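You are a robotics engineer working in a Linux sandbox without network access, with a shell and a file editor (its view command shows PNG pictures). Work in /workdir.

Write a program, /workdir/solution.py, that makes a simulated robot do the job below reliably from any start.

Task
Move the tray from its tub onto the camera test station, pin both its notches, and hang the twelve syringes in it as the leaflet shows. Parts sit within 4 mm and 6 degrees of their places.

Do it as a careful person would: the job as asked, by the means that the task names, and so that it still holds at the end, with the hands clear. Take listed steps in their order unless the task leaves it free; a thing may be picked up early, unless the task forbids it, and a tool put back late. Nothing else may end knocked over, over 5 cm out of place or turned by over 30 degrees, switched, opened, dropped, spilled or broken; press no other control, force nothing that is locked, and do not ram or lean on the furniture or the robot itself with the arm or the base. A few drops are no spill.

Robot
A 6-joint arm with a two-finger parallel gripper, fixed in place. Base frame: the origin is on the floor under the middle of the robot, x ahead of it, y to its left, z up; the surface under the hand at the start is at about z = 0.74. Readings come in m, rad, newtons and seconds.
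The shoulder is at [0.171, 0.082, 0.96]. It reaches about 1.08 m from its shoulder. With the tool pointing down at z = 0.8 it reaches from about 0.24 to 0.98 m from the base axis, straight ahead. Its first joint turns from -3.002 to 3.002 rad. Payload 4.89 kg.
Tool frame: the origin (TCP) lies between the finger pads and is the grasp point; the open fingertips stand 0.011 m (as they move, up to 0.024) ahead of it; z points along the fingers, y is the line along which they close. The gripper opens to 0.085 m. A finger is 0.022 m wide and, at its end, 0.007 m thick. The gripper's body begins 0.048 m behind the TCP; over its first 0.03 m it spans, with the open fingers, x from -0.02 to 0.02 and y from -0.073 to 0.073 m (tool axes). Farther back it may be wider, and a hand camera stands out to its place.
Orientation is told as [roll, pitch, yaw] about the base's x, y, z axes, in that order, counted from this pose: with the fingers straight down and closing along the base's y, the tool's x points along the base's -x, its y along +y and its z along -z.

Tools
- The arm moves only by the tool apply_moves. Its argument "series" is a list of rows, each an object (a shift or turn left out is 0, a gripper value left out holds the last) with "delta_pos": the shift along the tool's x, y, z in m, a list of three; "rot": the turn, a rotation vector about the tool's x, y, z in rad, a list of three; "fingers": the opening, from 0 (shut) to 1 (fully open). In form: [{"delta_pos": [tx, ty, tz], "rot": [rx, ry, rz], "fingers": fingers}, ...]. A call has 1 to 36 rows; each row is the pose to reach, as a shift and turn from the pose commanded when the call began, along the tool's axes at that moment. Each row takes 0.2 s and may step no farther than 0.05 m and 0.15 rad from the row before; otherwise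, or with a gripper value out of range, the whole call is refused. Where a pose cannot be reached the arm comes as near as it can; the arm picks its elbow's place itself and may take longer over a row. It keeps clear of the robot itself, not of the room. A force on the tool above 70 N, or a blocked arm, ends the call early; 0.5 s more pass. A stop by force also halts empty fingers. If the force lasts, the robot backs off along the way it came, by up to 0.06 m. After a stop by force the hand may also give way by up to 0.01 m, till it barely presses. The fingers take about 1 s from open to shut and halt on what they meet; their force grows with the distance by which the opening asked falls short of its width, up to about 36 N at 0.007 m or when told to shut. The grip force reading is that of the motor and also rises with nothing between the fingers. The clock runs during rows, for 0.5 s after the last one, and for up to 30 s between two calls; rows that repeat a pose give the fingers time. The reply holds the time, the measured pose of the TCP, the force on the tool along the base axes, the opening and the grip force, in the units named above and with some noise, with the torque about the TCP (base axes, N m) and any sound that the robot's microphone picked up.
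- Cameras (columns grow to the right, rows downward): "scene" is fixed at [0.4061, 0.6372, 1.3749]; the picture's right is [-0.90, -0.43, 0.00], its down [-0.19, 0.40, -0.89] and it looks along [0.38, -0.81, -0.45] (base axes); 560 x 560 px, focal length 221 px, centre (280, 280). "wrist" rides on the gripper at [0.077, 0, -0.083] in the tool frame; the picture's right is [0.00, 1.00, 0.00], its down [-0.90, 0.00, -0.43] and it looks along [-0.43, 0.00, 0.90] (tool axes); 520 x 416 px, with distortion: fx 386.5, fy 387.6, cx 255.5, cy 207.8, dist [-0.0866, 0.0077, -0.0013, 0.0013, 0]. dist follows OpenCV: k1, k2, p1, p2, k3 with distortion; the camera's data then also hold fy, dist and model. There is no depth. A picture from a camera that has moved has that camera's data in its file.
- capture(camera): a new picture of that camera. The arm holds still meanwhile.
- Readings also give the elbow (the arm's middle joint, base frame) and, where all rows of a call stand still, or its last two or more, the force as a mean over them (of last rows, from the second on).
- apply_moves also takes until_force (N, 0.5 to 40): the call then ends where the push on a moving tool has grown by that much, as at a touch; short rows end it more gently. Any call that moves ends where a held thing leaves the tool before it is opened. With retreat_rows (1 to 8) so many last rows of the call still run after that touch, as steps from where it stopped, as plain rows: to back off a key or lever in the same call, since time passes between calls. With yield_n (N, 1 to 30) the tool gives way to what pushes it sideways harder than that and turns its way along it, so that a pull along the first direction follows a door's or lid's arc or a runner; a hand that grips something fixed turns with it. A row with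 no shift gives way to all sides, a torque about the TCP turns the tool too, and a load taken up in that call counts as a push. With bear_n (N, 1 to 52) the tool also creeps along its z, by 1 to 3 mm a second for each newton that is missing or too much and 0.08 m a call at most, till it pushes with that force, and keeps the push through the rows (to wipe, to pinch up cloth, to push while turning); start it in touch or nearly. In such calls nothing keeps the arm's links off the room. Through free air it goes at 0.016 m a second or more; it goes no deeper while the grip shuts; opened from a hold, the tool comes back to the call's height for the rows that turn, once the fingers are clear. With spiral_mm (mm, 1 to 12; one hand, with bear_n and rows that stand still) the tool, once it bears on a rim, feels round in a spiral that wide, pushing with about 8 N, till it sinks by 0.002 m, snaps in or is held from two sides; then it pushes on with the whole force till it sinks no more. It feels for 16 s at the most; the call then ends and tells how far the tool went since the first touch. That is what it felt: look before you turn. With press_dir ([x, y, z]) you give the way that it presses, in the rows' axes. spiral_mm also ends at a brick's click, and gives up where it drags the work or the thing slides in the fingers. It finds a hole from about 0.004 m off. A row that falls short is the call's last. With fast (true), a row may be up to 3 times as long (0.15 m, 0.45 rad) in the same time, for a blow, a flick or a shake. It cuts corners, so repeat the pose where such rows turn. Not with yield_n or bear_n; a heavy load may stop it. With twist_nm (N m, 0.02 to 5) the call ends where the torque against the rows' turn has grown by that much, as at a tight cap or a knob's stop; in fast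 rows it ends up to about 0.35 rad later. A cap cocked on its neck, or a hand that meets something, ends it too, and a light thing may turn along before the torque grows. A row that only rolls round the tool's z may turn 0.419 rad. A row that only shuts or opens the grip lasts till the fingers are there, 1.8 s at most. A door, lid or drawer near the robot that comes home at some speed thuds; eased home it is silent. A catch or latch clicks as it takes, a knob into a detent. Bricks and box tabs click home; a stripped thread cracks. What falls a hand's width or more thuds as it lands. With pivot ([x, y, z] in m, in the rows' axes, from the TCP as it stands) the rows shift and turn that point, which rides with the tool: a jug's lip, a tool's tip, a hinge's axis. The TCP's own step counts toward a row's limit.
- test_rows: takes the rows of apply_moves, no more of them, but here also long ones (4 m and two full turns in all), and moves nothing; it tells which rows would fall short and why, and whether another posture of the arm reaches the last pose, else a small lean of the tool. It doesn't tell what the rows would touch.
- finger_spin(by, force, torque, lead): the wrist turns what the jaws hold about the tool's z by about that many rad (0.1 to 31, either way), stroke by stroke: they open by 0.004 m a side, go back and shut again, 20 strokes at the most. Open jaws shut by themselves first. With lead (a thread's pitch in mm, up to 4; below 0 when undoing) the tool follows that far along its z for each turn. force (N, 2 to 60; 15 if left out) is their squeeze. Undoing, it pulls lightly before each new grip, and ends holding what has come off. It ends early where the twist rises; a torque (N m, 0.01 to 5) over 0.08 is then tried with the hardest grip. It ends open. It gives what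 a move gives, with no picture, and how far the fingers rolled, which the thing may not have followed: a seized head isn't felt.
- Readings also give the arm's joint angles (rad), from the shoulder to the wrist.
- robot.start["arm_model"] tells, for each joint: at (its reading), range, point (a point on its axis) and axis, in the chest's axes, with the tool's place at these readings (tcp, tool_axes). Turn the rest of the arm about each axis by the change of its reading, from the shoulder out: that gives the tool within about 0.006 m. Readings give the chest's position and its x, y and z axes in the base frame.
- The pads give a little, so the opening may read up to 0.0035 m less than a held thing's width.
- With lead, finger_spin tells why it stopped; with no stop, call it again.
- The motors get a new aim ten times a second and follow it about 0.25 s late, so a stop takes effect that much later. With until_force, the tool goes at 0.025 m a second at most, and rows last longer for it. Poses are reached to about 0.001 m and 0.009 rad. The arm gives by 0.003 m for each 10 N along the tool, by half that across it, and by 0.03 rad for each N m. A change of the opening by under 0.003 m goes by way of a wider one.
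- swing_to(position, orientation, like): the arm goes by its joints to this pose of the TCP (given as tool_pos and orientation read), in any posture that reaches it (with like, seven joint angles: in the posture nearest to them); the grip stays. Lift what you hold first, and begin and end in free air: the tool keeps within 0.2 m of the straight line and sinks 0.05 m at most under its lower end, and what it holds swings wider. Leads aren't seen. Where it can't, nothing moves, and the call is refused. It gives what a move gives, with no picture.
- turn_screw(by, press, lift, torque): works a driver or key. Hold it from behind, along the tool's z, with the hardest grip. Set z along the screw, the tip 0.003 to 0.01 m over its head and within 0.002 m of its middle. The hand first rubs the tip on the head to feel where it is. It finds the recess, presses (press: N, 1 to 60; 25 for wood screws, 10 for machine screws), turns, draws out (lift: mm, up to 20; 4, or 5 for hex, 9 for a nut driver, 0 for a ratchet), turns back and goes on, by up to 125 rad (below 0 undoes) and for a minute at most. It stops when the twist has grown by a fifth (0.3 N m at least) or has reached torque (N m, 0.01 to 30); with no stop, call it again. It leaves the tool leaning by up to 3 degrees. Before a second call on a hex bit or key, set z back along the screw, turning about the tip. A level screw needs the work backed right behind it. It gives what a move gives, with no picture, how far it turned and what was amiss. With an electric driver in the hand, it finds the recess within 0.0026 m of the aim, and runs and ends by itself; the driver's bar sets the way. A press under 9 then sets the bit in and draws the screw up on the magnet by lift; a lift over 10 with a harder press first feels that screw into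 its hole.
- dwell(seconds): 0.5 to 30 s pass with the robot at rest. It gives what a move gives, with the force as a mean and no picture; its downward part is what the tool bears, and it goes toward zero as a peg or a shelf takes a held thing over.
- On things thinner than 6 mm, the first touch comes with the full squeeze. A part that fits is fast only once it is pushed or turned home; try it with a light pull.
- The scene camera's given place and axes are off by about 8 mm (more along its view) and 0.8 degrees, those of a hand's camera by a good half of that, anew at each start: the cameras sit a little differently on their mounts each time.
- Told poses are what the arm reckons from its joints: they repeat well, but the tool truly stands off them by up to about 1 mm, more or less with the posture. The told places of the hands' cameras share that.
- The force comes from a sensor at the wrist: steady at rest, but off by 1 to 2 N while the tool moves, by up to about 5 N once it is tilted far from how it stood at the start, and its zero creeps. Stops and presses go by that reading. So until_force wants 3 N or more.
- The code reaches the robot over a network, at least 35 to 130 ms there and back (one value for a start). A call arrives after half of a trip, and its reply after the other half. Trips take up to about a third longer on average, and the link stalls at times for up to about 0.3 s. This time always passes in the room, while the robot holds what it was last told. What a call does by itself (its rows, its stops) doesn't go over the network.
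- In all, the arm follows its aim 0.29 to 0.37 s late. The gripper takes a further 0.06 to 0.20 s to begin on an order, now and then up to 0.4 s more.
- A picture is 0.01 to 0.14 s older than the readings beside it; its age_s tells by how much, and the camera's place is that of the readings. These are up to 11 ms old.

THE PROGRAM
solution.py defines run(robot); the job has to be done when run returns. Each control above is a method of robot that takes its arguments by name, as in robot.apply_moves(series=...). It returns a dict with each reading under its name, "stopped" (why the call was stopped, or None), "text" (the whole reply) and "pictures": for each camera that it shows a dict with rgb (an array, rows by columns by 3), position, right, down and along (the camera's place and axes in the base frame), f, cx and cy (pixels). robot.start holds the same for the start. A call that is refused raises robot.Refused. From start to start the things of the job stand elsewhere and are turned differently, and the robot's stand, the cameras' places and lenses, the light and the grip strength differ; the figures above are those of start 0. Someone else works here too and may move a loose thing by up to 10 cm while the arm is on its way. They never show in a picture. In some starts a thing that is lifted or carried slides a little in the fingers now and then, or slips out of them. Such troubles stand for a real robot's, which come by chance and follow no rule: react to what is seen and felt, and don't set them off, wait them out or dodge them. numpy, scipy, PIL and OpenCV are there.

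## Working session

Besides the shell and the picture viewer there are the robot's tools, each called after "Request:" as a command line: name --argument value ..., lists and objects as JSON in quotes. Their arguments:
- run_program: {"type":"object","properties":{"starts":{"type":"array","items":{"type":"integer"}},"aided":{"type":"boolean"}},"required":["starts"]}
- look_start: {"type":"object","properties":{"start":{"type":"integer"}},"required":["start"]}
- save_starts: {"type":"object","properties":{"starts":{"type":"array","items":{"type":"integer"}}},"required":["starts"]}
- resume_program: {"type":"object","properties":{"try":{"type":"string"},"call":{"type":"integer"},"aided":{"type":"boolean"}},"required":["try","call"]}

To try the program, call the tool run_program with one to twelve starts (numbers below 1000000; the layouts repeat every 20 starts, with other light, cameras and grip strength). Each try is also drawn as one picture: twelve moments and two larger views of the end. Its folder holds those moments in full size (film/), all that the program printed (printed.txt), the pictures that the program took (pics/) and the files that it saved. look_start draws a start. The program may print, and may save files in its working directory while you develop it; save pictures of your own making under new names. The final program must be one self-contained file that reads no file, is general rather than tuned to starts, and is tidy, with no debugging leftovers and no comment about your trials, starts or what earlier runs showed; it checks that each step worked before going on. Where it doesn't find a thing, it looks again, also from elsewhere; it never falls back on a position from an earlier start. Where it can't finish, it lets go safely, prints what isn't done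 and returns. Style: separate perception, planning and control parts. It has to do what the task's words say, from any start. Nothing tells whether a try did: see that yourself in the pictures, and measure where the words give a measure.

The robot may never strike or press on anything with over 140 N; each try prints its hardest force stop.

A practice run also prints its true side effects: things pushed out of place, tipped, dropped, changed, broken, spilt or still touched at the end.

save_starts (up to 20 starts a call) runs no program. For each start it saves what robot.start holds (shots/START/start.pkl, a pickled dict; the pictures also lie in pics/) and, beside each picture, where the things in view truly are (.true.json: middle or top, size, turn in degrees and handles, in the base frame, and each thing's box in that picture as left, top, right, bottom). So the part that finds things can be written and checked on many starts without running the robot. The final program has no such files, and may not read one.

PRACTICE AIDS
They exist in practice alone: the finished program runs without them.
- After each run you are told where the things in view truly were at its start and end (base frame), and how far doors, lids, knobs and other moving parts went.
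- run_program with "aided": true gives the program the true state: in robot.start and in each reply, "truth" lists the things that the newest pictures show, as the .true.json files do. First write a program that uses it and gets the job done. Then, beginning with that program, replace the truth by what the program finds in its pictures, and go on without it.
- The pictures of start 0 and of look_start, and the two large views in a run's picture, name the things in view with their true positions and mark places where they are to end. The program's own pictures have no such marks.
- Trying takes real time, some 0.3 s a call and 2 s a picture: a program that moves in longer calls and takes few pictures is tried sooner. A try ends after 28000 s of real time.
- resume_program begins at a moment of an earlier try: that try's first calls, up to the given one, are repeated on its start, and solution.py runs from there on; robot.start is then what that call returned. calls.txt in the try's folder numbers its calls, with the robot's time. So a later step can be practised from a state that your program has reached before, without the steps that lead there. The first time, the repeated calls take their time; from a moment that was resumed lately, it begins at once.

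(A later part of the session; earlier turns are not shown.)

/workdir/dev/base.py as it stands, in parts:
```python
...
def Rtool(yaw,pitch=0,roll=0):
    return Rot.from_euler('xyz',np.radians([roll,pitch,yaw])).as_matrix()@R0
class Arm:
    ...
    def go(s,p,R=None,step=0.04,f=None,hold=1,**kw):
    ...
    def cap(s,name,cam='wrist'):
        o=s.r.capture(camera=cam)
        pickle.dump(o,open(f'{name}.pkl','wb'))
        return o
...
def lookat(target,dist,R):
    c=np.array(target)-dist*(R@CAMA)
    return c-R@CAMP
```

Request:
run_program --starts '[0]' --aided true

```text
start 0: the program ran to its end; ended at 20 s after 18 calls; force stops 0; side effects: none; picture: runs/003_start0/film.png
truly, at the start (base frame, m): wide-bore test tray middle [1.042, 0.114, 0.826], turned -151.0 degrees; locating pin middle [0.548, -0.216, 0.841], turned 45.0 degrees; locating pin middle [0.506, -0.258, 0.841], turned 45.0 degrees; red test syringe middle [0.718, -0.357, 0.815], turned 45.0 degrees; red test syringe middle [0.679, -0.318, 0.815], turned 45.0 degrees; red test syringe middle [0.64, -0.279, 0.815], turned 45.0 degrees; red test syringe middle [0.601, -0.24, 0.815], turned 45.0 degrees; blue test syringe middle [0.682, -0.392, 0.815], turned 45.0 degrees; blue test syringe middle [0.643, -0.354, 0.815], turned 45.0 degrees; blue test syringe middle [0.605, -0.315, 0.815], turned 45.0 degrees; blue test syringe middle [0.566, -0.276, 0.815], turned 45.0 degrees; green test syringe middle [0.647, -0.428, 0.815], turned 45.0 degrees; green test syringe middle [0.608, -0.389, 0.815], turned 45.0 degrees; green test syringe middle [0.569, -0.35, 0.815], turned 45.0 degrees; green test syringe middle [0.53, -0.311, 0.815], turned 45.0 degrees
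truly, at the end (base frame, m): wide-bore test tray middle [1.042, 0.114, 0.826], turned -151.0 degrees; locating pin middle [0.548, -0.216, 0.841], turned 45.0 degrees; locating pin middle [0.506, -0.258, 0.841], turned 45.0 degrees; red test syringe middle [0.718, -0.357, 0.815], turned 45.0 degrees; red test syringe middle [0.679, -0.318, 0.815], turned 45.0 degrees; red test syringe middle [0.64, -0.279, 0.815], turned 45.0 degrees; red test syringe middle [0.601, -0.24, 0.815], turned 45.0 degrees; green test syringe middle [0.53, -0.311, 0.815], turned 45.0 degrees; test tray tub middle [1.042, 0.114, 0.788], turned -151.0 degrees
.2891]
joints allow a turn about the tool's z of: [2.967, -2.967]
chest position: [0.0, 0.0002, 0.9599]
chest axes: [[1.0, 0.0, 0.0], [0.0, 1.0, 0.0], [0.0, 0.0, 1.0]]
taken dict_keys(['stopped', 'text', 'taken', 'truth', 'pictures'])
go [ 0.5687 -0.2787  1.0083] err [ 0.2 -0.1  0. ] [ 0.08 -0.08  0.02] F [0.0, -0.3, 0.7] w 0.0852 stop None t 4.5 []
go [ 0.7001 -0.0707  1.0806] err [0.  0.8 0.6] [ 0.08 -0.08 -0.09] F [-0.6, -0.5, 0.0] w 0.0852 stop None t 7.0 []
go [ 0.7846 -0.1552  1.0421] err [-0.1  0.1  0.5] [ 0.08 -0.21 -0.02] F [-0.3, 0.7, 0.2] w 0.0852 stop None t 8.9 []
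go [ 0.8063 -0.1769  1.0517] err [ 0.2 -0.  -0.3] [-0.   -0.15  0.12] F [-0.5, -0.4, 0.3] w 0.0852 stop None t 11.4 []
go [ 0.802  -0.2716  0.9884] err [-0.5 -0.   0.2] [ 0.12 -0.11  0.14] F [-0.7, 0.3, 0.5] w 0.0852 stop None t 13.1 []
go [ 0.901  -0.1726  0.9884] err [-0.2  0.9  0.3] [-0.   -0.15  0.12] F [-0.7, -0.7, 0.1] w 0.0852 stop None t 15.0 []
go [0.9262 0.0936 1.0515] err [-0.4  0.6  0.1] [-0.08 -0.22  0.06] F [-0.8, -0.5, 0.5] w 0.0852 stop None t 17.9 []
go [0.9319 0.053  0.9751] err [-0.1  0.4  0.9] [ 0.05 -0.08 -0.01] F [-0.7, 0.9, 0.9] w 0.0852 stop None t 19.7 []
[{'name': 'wide-bore test tray', 'centre': [1.042, 0.114, 0.826], 'size': [0.24, 0.212, 0.04], 'yaw': -151.0, 'tilt': 0, 'foot_top_z': [0.806, 0.846]}, {'name': 'locating pin', 'centre': [0.548, -0.216, 0.841], 'size': [0.023, 0.023, 0.058], 'yaw': 45.0, 'tilt': 0, 'foot_top_z': [0.812, 0.87]}, {'name': 'locating pin', 'centre': [0.506, -0.258, 0.841], 'size': [0.023, 0.023, 0.058], 'yaw': 45.0, 'tilt': 0, 'foot_top_z': [0.812, 0.87]}, {'name': 'red test syringe', 'centre': [0.718, -0.357, 0.815], 'size': [0.023, 0.023, 0.124], 'yaw': 45.0, 'tilt': 0, 'foot_top_z': [0.753, 0.877]}, {'name': 'red test syringe', 'centre': [0.679, -0.318, 0.815], 'size': [0.023, 0.023, 0.124], 'yaw': 45.0, 'tilt': 0, 'foot_top_z': [0.753, 0.877]}, {'name': 'red test syringe', 'centre': [0.64, -0.279, 0.815], 'size': [0.023, 0.023, 0.124], 'yaw': 45.0, 'tilt': 0, 'foot_top_z': [0.753, 0.877]}, {'name': 'red test syringe', 'centre': [0.601, -0.24, 0.815], 'size': [0.023, 0.023, 0.124], 'yaw': 45.0, 'tilt': 0, 'foot_top_z': [0.753, 0.877]}, {'name': 'green test syringe', 'centre': [0.53, -0.311, 0.815], 'size': [0.023, 0.023, 0.124], 'yaw': 45.0, 'tilt': 0, 'foot_top_z': [0.753, 0.877]}, {'name': 'test tray tub', 'centre':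 [1.042, 0.114, 0.788], 'size': [0.27, 0.242, 0.097], 'yaw': -151.0, 'tilt': 0, 'foot_top_z': [0.74, 0.837]}]
```

```bash
cd /workdir; ls -R runs/003_start0; head -50 runs/003_start0/printed.txt; cat runs/003_start0/calls.txt | cut -c1-200; cd runs/003_start0; python3 -c "
import cv2,glob,numpy as np
f=sorted(glob.glob('pics/*wrist.png'))
print(f)
L=[cv2.imread(x) for x in f][-9:]
cv2.imwrite('/workdir/tmp/m.png',np.vstack([np.hstack(L[r*3:r*3+3]) for r in range(3)]))
"
```

```text
runs/003_start0:
calls.txt
film
film.png
lf1.pkl
lf2.pkl
lf3.pkl
pics
printed.txt
rack.pkl
rack2.pkl
solution.py
st1.pkl
st2.pkl
tr1.pkl
tr2.pkl

runs/003_start0/film:
00_0s.png
01_0s.png
02_7s.png
03_7s.png
04_7s.png
05_13s.png
06_13s.png
07_20s.png
08_20s.png
09_20s.png
10_20s.png
11_20s.png

runs/003_start0/pics:
000_scene.json
000_scene.png
000_wrist.json
000_wrist.png
002_wrist.json
002_wrist.png
004_wrist.json
004_wrist.png
007_wrist.json
007_wrist.png
009_wrist.json
009_wrist.png
011_wrist.json
011_wrist.png
014_wrist.json
014_wrist.png
016_wrist.json
016_wrist.png
018_wrist.json
018_wrist.png
021_wrist.json
021_wrist.png
go [ 0.629  -0.339   1.0421] err [ 0.1  0.  -0.3] [-0.02 -0.02 -0.09] F [0.0, 0.3, 0.7] w 0.0852 stop None t 2.6 []
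t: 2.6
tool_pos: [0.6291, -0.339, 1.0418]
orientation: [0.0, 0.441, -0.787]
force: [0.0, 0.3, 0.7]
moment: [-0.01, 0.0, 0.05]
width: 0.0852
finger_force: 0.0
joint angles: [-0.747, 0.684, 0.0, 0.85, 1.094, 1.553, 0.035]
elbow: [0.262, -0.178, 1.2891]
joints allow a turn about the tool's z of: [2.967, -2.967]
chest position: [0.0, 0.0002, 0.9599]
chest axes: [[1.0, 0.0, 0.0], [0.0, 1.0, 0.0], [0.0, 0.0, 1.0]]
taken dict_keys(['stopped', 'text', 'taken', 'truth', 'pictures'])
go [ 0.5687 -0.2787  1.0083] err [ 0.2 -0.1  0. ] [ 0.08 -0.08  0.02] F [0.0, -0.3, 0.7] w 0.0852 stop None t 4.5 []
go [ 0.7001 -0.0707  1.0806] err [0.  0.8 0.6] [ 0.08 -0.08 -0.09] F [-0.6, -0.5, 0.0] w 0.0852 stop None t 7.0 []
go [ 0.7846 -0.1552  1.0421] err [-0.1  0.1  0.5] [ 0.08 -0.21 -0.02] F [-0.3, 0.7, 0.2] w 0.0852 stop None t 8.9 []
go [ 0.8063 -0.1769  1.0517] err [ 0.2 -0.  -0.3] [-0.   -0.15  0.12] F [-0.5, -0.4, 0.3] w 0.0852 stop None t 11.4 []
go [ 0.802  -0.2716  0.9884] err [-0.5 -0.   0.2] [ 0.12 -0.11  0.14] F [-0.7, 0.3, 0.5] w 0.0852 stop None t 13.1 []
go [ 0.901  -0.1726  0.9884] err [-0.2  0.9  0.3] [-0.   -0.15  0.12] F [-0.7, -0.7, 0.1] w 0.0852 stop None t 15.0 []
go [0.9262 0.0936 1.0515] err [-0.4  0.6  0.1] [-0.08 -0.22  0.06] F [-0.8, -0.5, 0.5] w 0.0852 stop None t 17.9 []
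go [0.9319 0.053  0.9751] err [-0.1  0.4  0.9] [ 0.05 -0.08 -0.01] F [-0.7, 0.9, 0.9] w 0.0852 stop None t 19.7 []
[{'name': 'wide-bore test tray', 'centre': [1.042, 0.114, 0.826], 'size': [0.24, 0.212, 0.04], 'yaw': -151.0, 'tilt': 0, 'foot_top_z': [0.806, 0.846]}, {'name': 'locating pin', 'centre': [0.548, -0.216, 0.841], 'size': [0.023, 0.023, 0.058], 'yaw': 45.0, 'tilt': 0, 'foot_top_z': [0.812, 0.87]}, {'name': 'locating pin', 'centre': [0.506, -0.258, 0.841], 'size': [0.023, 0.023, 0.058], 'yaw': 45.0, 'tilt': 0, 'foot_top_z': [0.812, 0.87]}, {'name': 'red test syringe', 'centre': [0.718, -0.357, 0.815], 'size': [0.023, 0.023, 0.124], 'yaw': 45.0, 'tilt': 0, 'foot_top_z': [0.753, 0.877]}, {'name': 'red test syringe', 'centre': [0.679, -0.318, 0.815], 'size': [0.023, 0.023, 0.124], 'yaw': 45.0, 'tilt': 0, 'foot_top_z': [0.753, 0.877]}, {'name': 'red test syringe', 'centre': [0.64, -0.279, 0.815], 'size': [0.023, 0.023, 0.124], 'yaw': 45.0, 'tilt': 0, 'foot_top_z': [0.753, 0.877]}, {'name': 'red test syringe', 'centre': [0.601, -0.24, 0.815], 'size': [0.023, 0.023, 0.124], 'yaw': 45.0, 'tilt': 0, 'foot_top_z': [0.753, 0.877]}, {'name': 'green test syringe', 'centre': [0.53, -0.311, 0.815], 'size': [0.023, 0.023, 0.124], 'yaw': 45.0, 'tilt': 0, 'foot_top_z': [0.753, 0.877]}, {'name': 'test tray tub', 'centre': [1.042, 0.114, 0.788], 'size': [0.27, 0.242, 0.097], 'yaw': -151.0, 'tilt': 0, 'foot_top_z': [0.74, 0.837]}]
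1 2.6 s apply_moves
2 2.7 s capture
3 4.5 s apply_moves
4 4.6 s capture
5 7.0 s apply_moves
6 7.1 s capture
7 8.9 s apply_moves
8 9.0 s capture
9 11.4 s apply_moves
10 11.5 s capture
11 13.1 s apply_moves
12 13.2 s capture
13 15.0 s apply_moves
14 15.1 s capture
15 17.9 s apply_moves
16 17.9 s capture
17 19.7 s apply_moves
18 19.8 s capture
['pics/000_wrist.png', 'pics/002_wrist.png', 'pics/004_wrist.png', 'pics/007_wrist.png', 'pics/009_wrist.png', 'pics/011_wrist.png', 'pics/014_wrist.png', 'pics/016_wrist.png', 'pics/018_wrist.png', 'pics/021_wrist.png']
```

View /workdir/tmp/m.png

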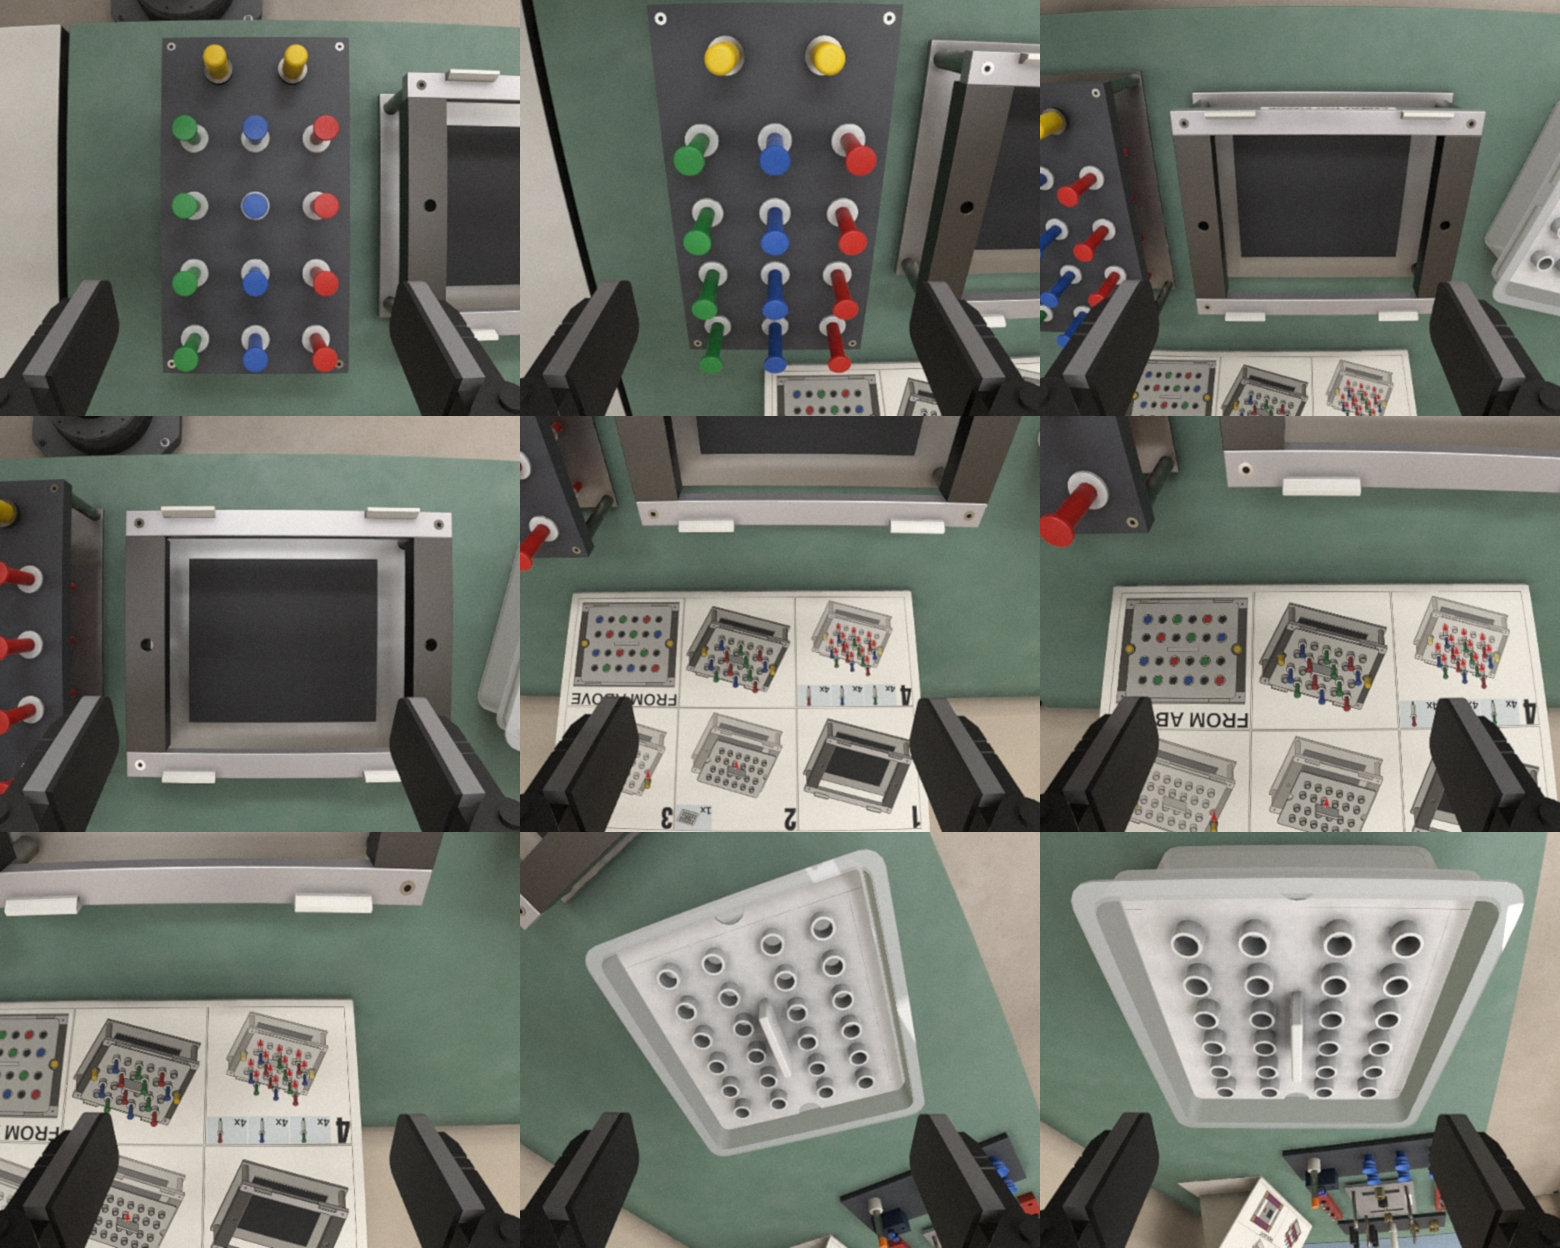

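```bash
cd /workdir/runs/003_start0; python3 -c "
import cv2,glob,numpy as np
a=cv2.imread('pics/014_wrist.png')[160:,60:][::-1,::-1]
b=cv2.imread('pics/011_wrist.png')[160:,20:480][::-1,::-1]
cv2.imwrite('/workdir/tmp/m.png',np.vstack([cv2.resize(x,None,fx=3.4,fy=3.4,interpolation=cv2.INTER_CUBIC) for x in (a,b)]))
"
```

```text
(no output)
```

View /workdir/tmp/m.png

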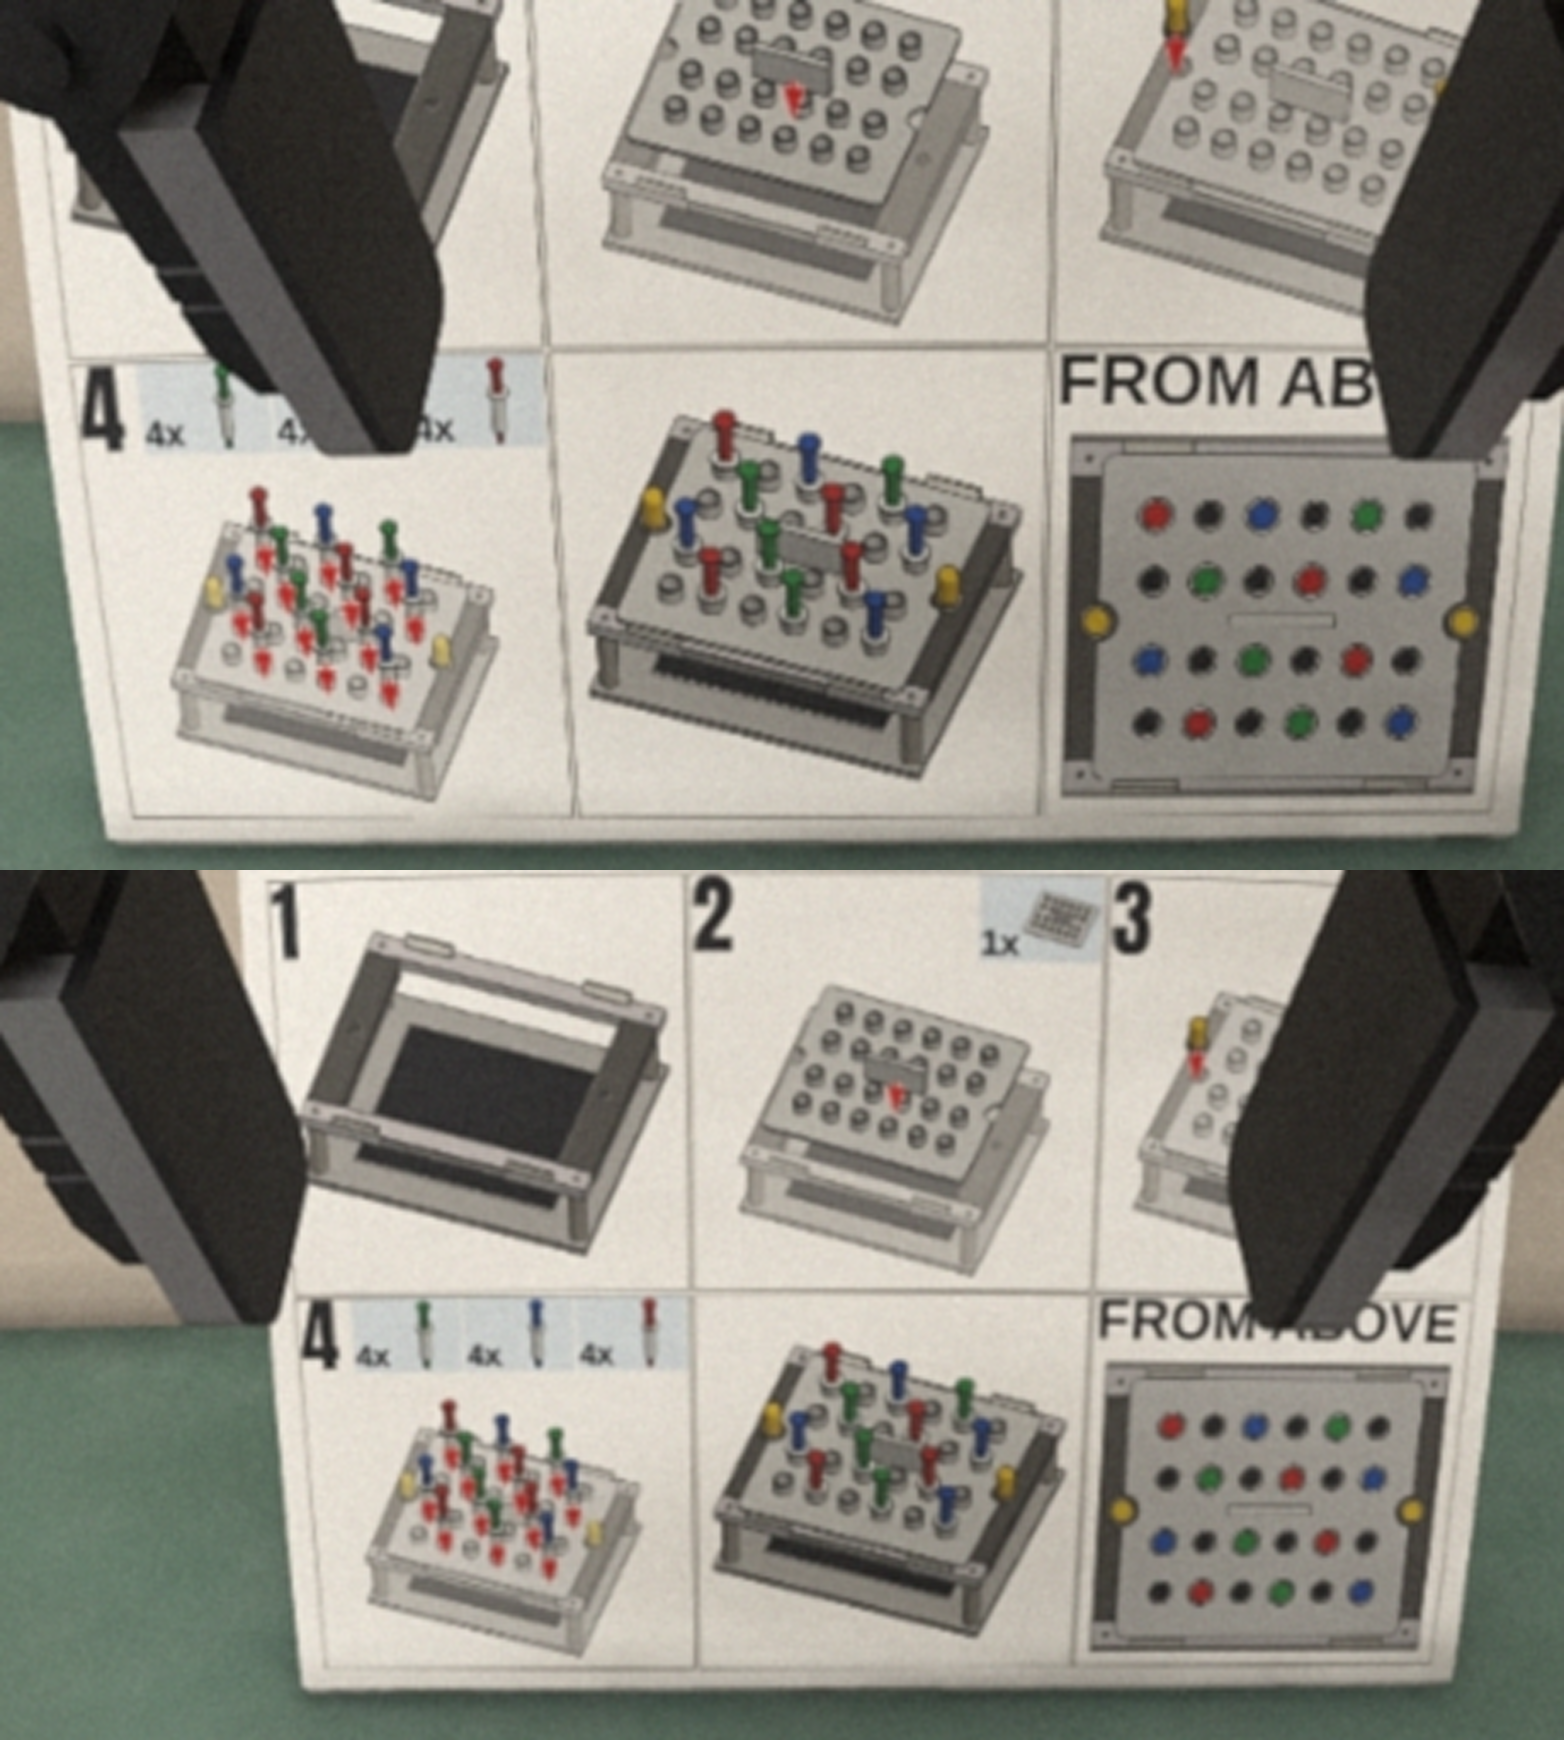

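View /workdir/runs/003_start0/film.png

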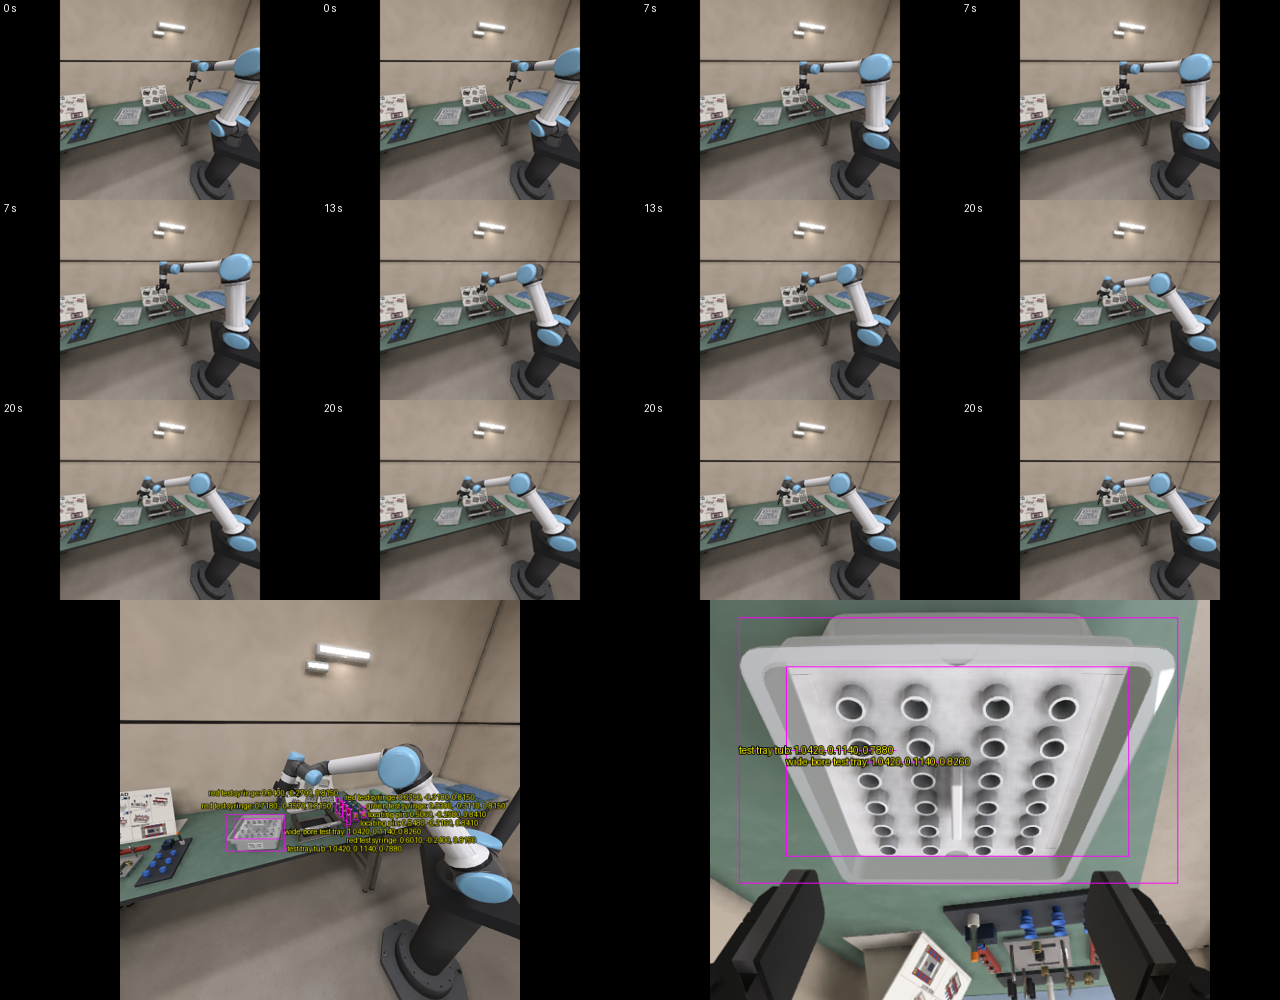

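```bash
cd /workdir; cat dev/base.py > solution.py; cat >> solution.py <<'EOF'
def run(robot):
    a=Arm(robot)
    u=np.array([0,1.,0]); v=np.array([1.,0,0]); Z=np.array([0,0,1.])
    pm=np.array([0.49,-0.395,0.82])
    rack=pm+v*0.11
    st=pm+v*0.11+u*0.27
    tray=np.array([0.652,0.209,0.82])
    k=0
    for name,tg,d,y,p in [('tray',tray,0.30,-11,25),('tray',tray,0.26,79,10),('tray',tray,0.26,-101,10),('tray',tray,0.24,-11,-25),('tray',tray,0.20,-11,25),
        ('st',st,0.30,0,25),('st',st,0.27,90,10),('st',st,0.27,-90,10),('st',st-Z*0.02,0.33,0,-35),('st',st+u*0.12,0.19,0,25),('st',st+u*0.12,0.19,90,0),('st',st-v*0.11+u*0.085,0.19,90,-15),('st',st-u*0.12,0.20,-90,0),
        ('rack',rack,0.30,0,25),('rack',rack,0.28,90,10),('rack',rack,0.28,-90,10),('rack',pm,0.22,0,0),('rack',pm,0.24,0,-40),('rack',rack,0.26,90,-30)]:
        R=Rtool(y,p)
        t=lookat(tg,d,R)
        print(name,k,t)
        up=max(a.p[2],1.0)
        a.go([a.p[0],a.p[1],up],hold=0)
        if abs(Rot.from_matrix(a.R.T@R).magnitude())>2.0: a.go([t[0],t[1],max(t[2],1.0)],Rtool(0),hold=0)
        a.go([t[0],t[1],max(t[2],1.0)],R,hold=0)
        a.go(t,R,hold=2); o=a.cap(f'{name}{k:02d}'); k+=1
    print(o['truth'])
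EOF
```

```text
(no output)
```

Request:
run_program --starts '[16]' --aided true

```text
start 16: the program ran to its end; ended at 125 s after 80 calls; force stops 0; side effects: none; picture: runs/004_start16/film.png
truly, at the start (base frame, m): wide-bore test tray middle [0.652, 0.209, 0.826], turned -101.0 degrees; locating pin middle [0.49, -0.365, 0.841], turned 90.0 degrees; red test syringe middle [0.71, -0.345, 0.815], turned 90.0 degrees; red test syringe middle [0.655, -0.345, 0.815], turned 90.0 degrees; red test syringe middle [0.6, -0.345, 0.815], turned 90.0 degrees; red test syringe middle [0.545, -0.345, 0.815], turned 90.0 degrees; blue test syringe middle [0.71, -0.395, 0.815], turned 90.0 degrees; test tray tub middle [0.652, 0.209, 0.788], turned -101.0 degrees
truly, at the end (base frame, m): wide-bore test tray middle [0.652, 0.209, 0.826], turned -101.0 degrees; locating pin middle [0.49, -0.365, 0.841], turned 90.0 degrees; locating pin middle [0.49, -0.425, 0.841], turned 90.0 degrees; red test syringe middle [0.71, -0.345, 0.815], turned 90.0 degrees; red test syringe middle [0.655, -0.345, 0.815], turned 90.0 degrees; red test syringe middle [0.6, -0.345, 0.815], turned 90.0 degrees; red test syringe middle [0.545, -0.345, 0.815], turned 90.0 degrees; blue test syringe middle [0.71, -0.395, 0.815], turned 90.0 degrees; blue test syringe middle [0.655, -0.395, 0.815], turned 90.0 degrees; blue test syringe middle [0.6, -0.395, 0.815], turned 90.0 degrees; blue test syringe middle [0.545, -0.395, 0.815], turned 90.0 degrees; green test syringe middle [0.71, -0.445, 0.815], turned 90.0 degrees; green test syringe middle [0.655, -0.445, 0.815], turned 90.0 degrees; green test syringe middle [0.6, -0.445, 0.815], turned 90.0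 degrees; green test syringe middle [0.545, -0.445, 0.815], turned 90.0 degrees; green clean-room t-shirt middle [0.716, -0.854, 0.76], its own corners (two of the hem, then the upper outer ends) [[0.476, -0.948, 0.742], [0.638, -0.826, 0.741], [0.729, -0.822, 0.758], [0.453, -0.883, 0.745]], the middle of its top edge [0.68, -0.752, 0.747], 24% lying open
, 0.04], 'yaw': -101.0, 'tilt': 0, 'foot_top_z': [0.806, 0.846]}, {'name': 'locating pin', 'centre': [0.49, -0.365, 0.841], 'size': [0.023, 0.023, 0.058], 'yaw': 90.0, 'tilt': 0, 'foot_top_z': [0.812, 0.87]}, {'name': 'locating pin', 'centre': [0.49, -0.425, 0.841], 'size': [0.023, 0.023, 0.058], 'yaw': 90.0, 'tilt': 0, 'foot_top_z': [0.812, 0.87]}, {'name': 'red test syringe', 'centre': [0.71, -0.345, 0.815], 'size': [0.023, 0.023, 0.124], 'yaw': 90.0, 'tilt': 0, 'foot_top_z': [0.753, 0.877]}, {'name': 'red test syringe', 'centre': [0.655, -0.345, 0.815], 'size': [0.023, 0.023, 0.124], 'yaw': 90.0, 'tilt': 0, 'foot_top_z': [0.753, 0.877]}, {'name': 'red test syringe', 'centre': [0.6, -0.345, 0.815], 'size': [0.023, 0.023, 0.124], 'yaw': 90.0, 'tilt': 0, 'foot_top_z': [0.753, 0.877]}, {'name': 'red test syringe', 'centre': [0.545, -0.345, 0.815], 'size': [0.023, 0.023, 0.124], 'yaw': 90.0, 'tilt': 0, 'foot_top_z': [0.753, 0.877]}, {'name': 'blue test syringe', 'centre': [0.71, -0.395, 0.815], 'size': [0.023, 0.023, 0.124], 'yaw': 90.0, 'tilt': 0, 'foot_top_z': [0.753, 0.877]}, {'name': 'blue test syringe', 'centre': [0.655, -0.395, 0.815], 'size': [0.023, 0.023, 0.124], 'yaw': 90.0, 'tilt': 0, 'foot_top_z': [0.753, 0.877]}, {'name': 'blue test syringe', 'centre': [0.6, -0.395, 0.815], 'size': [0.023, 0.023, 0.124], 'yaw': 90.0, 'tilt': 0, 'foot_top_z': [0.753, 0.877]}, {'name': 'blue test syringe', 'centre': [0.545, -0.395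, 0.815], 'size': [0.023, 0.023, 0.124], 'yaw': 90.0, 'tilt': 0, 'foot_top_z': [0.753, 0.877]}, {'name': 'green test syringe', 'centre': [0.71, -0.445, 0.815], 'size': [0.023, 0.023, 0.124], 'yaw': 90.0, 'tilt': 0, 'foot_top_z': [0.753, 0.877]}, {'name': 'green test syringe', 'centre': [0.655, -0.445, 0.815], 'size': [0.023, 0.023, 0.124], 'yaw': 90.0, 'tilt': 0, 'foot_top_z': [0.753, 0.877]}, {'name': 'green test syringe', 'centre': [0.6, -0.445, 0.815], 'size': [0.023, 0.023, 0.124], 'yaw': 90.0, 'tilt': 0, 'foot_top_z': [0.753, 0.877]}, {'name': 'green test syringe', 'centre': [0.545, -0.445, 0.815], 'size': [0.023, 0.023, 0.124], 'yaw': 90.0, 'tilt': 0, 'foot_top_z': [0.753, 0.877]}, {'name': 'green clean-room t-shirt', 'centre': [0.716, -0.854, 0.76], 'corners': [[0.46, -0.872, 0.744], [0.493, -0.965, 0.751], [0.97, -0.865, 0.769], [0.972, -0.831, 0.754]], 'top_z': 0.789, 'own_corners': [[0.476, -0.948, 0.742], [0.638, -0.826, 0.741], [0.729, -0.822, 0.758], [0.453, -0.883, 0.745]], 'lies_open': 0.24, 'neck': [0.68, -0.752, 0.747]}]
```

```bash
cd /workdir; cat > dev/mont.py <<'EOF'
import sys,pickle,cv2,numpy as np,glob
def load(f):
    if f.endswith('.pkl'):
        o=pickle.load(open(f,'rb')); return list(o['pictures'].values())[-1]['rgb'][...,::-1].copy()
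    return cv2.imread(f)
def mont(fs,cols=3,scale=1.0,out='/workdir/tmp/m.png'):
    L=[]
    for f in fs:
        im=load(f) if isinstance(f,str) else f
        if scale!=1: im=cv2.resize(im,None,fx=scale,fy=scale,interpolation=cv2.INTER_CUBIC if scale>1 else cv2.INTER_AREA)
        if isinstance(f,str): cv2.putText(im,f.split('/')[-1],(3,14),0,0.5,(0,255,255),1)
        L.append(im)
    h=max(x.shape[0] for x in L); w=max(x.shape[1] for x in L)
    L=[np.pad(x,((0,h-x.shape[0]),(0,w-x.shape[1]),(0,0))) for x in L]
    while len(L)%cols: L.append(L[0]*0)
    cv2.imwrite(out,np.vstack([np.hstack(L[i:i+cols]) for i in range(0,len(L),cols)]))
if __name__=='__main__':
    mont(sys.argv[3:],int(sys.argv[1]),float(sys.argv[2]))
EOF
cd runs/004_start16; grep -c . printed.txt; grep -v "stop None" printed.txt | cut -c1-200 | head -40; python3 ../../dev/mont.py 4 1 tray*.pkl st*.pkl rack*.pkl
```

```text
81
tray 0 [0.68467803 0.20264803 1.01223181]
tray 1 [0.6506524  0.20206722 0.97570998]
tray 2 [0.6533476  0.21593278 0.97570998]
tray 3 [0.57374925 0.2242104  0.93071607]
tray 4 [0.68514225 0.2025578  0.91223282]
st 5 [ 0.63328965 -0.125       1.01223181]
st 6 [ 0.6        -0.13469639  0.9853569 ]
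st 7 [ 0.6        -0.11530361  0.9853569 ]
st 8 [ 0.42411576 -0.125       0.93982257]
st 9 [ 0.63380985 -0.005       0.90223292]
st 10 [ 0.6      -0.009111  0.908817]
st 11 [ 0.49       -0.06695845  0.90472663]
st 12 [ 0.6     -0.23662  0.91786]
rack 13 [ 0.63328965 -0.395       1.01223181]
rack 14 [ 0.6        -0.40733023  0.99500382]
rack 15 [ 0.6        -0.38266977  0.99500382]
rack 16 [ 0.473082 -0.395     0.935946]
rack 17 [ 0.38434546 -0.395       0.90631167]
rack 18 [ 0.6        -0.50049867  0.93474105]
[{'name': 'wide-bore test tray', 'centre': [0.652, 0.209, 0.826], 'size': [0.24, 0.212, 0.04], 'yaw': -101.0, 'tilt': 0, 'foot_top_z': [0.806, 0.846]}, {'name': 'locating pin', 'centre': [0.49, -0.365
```

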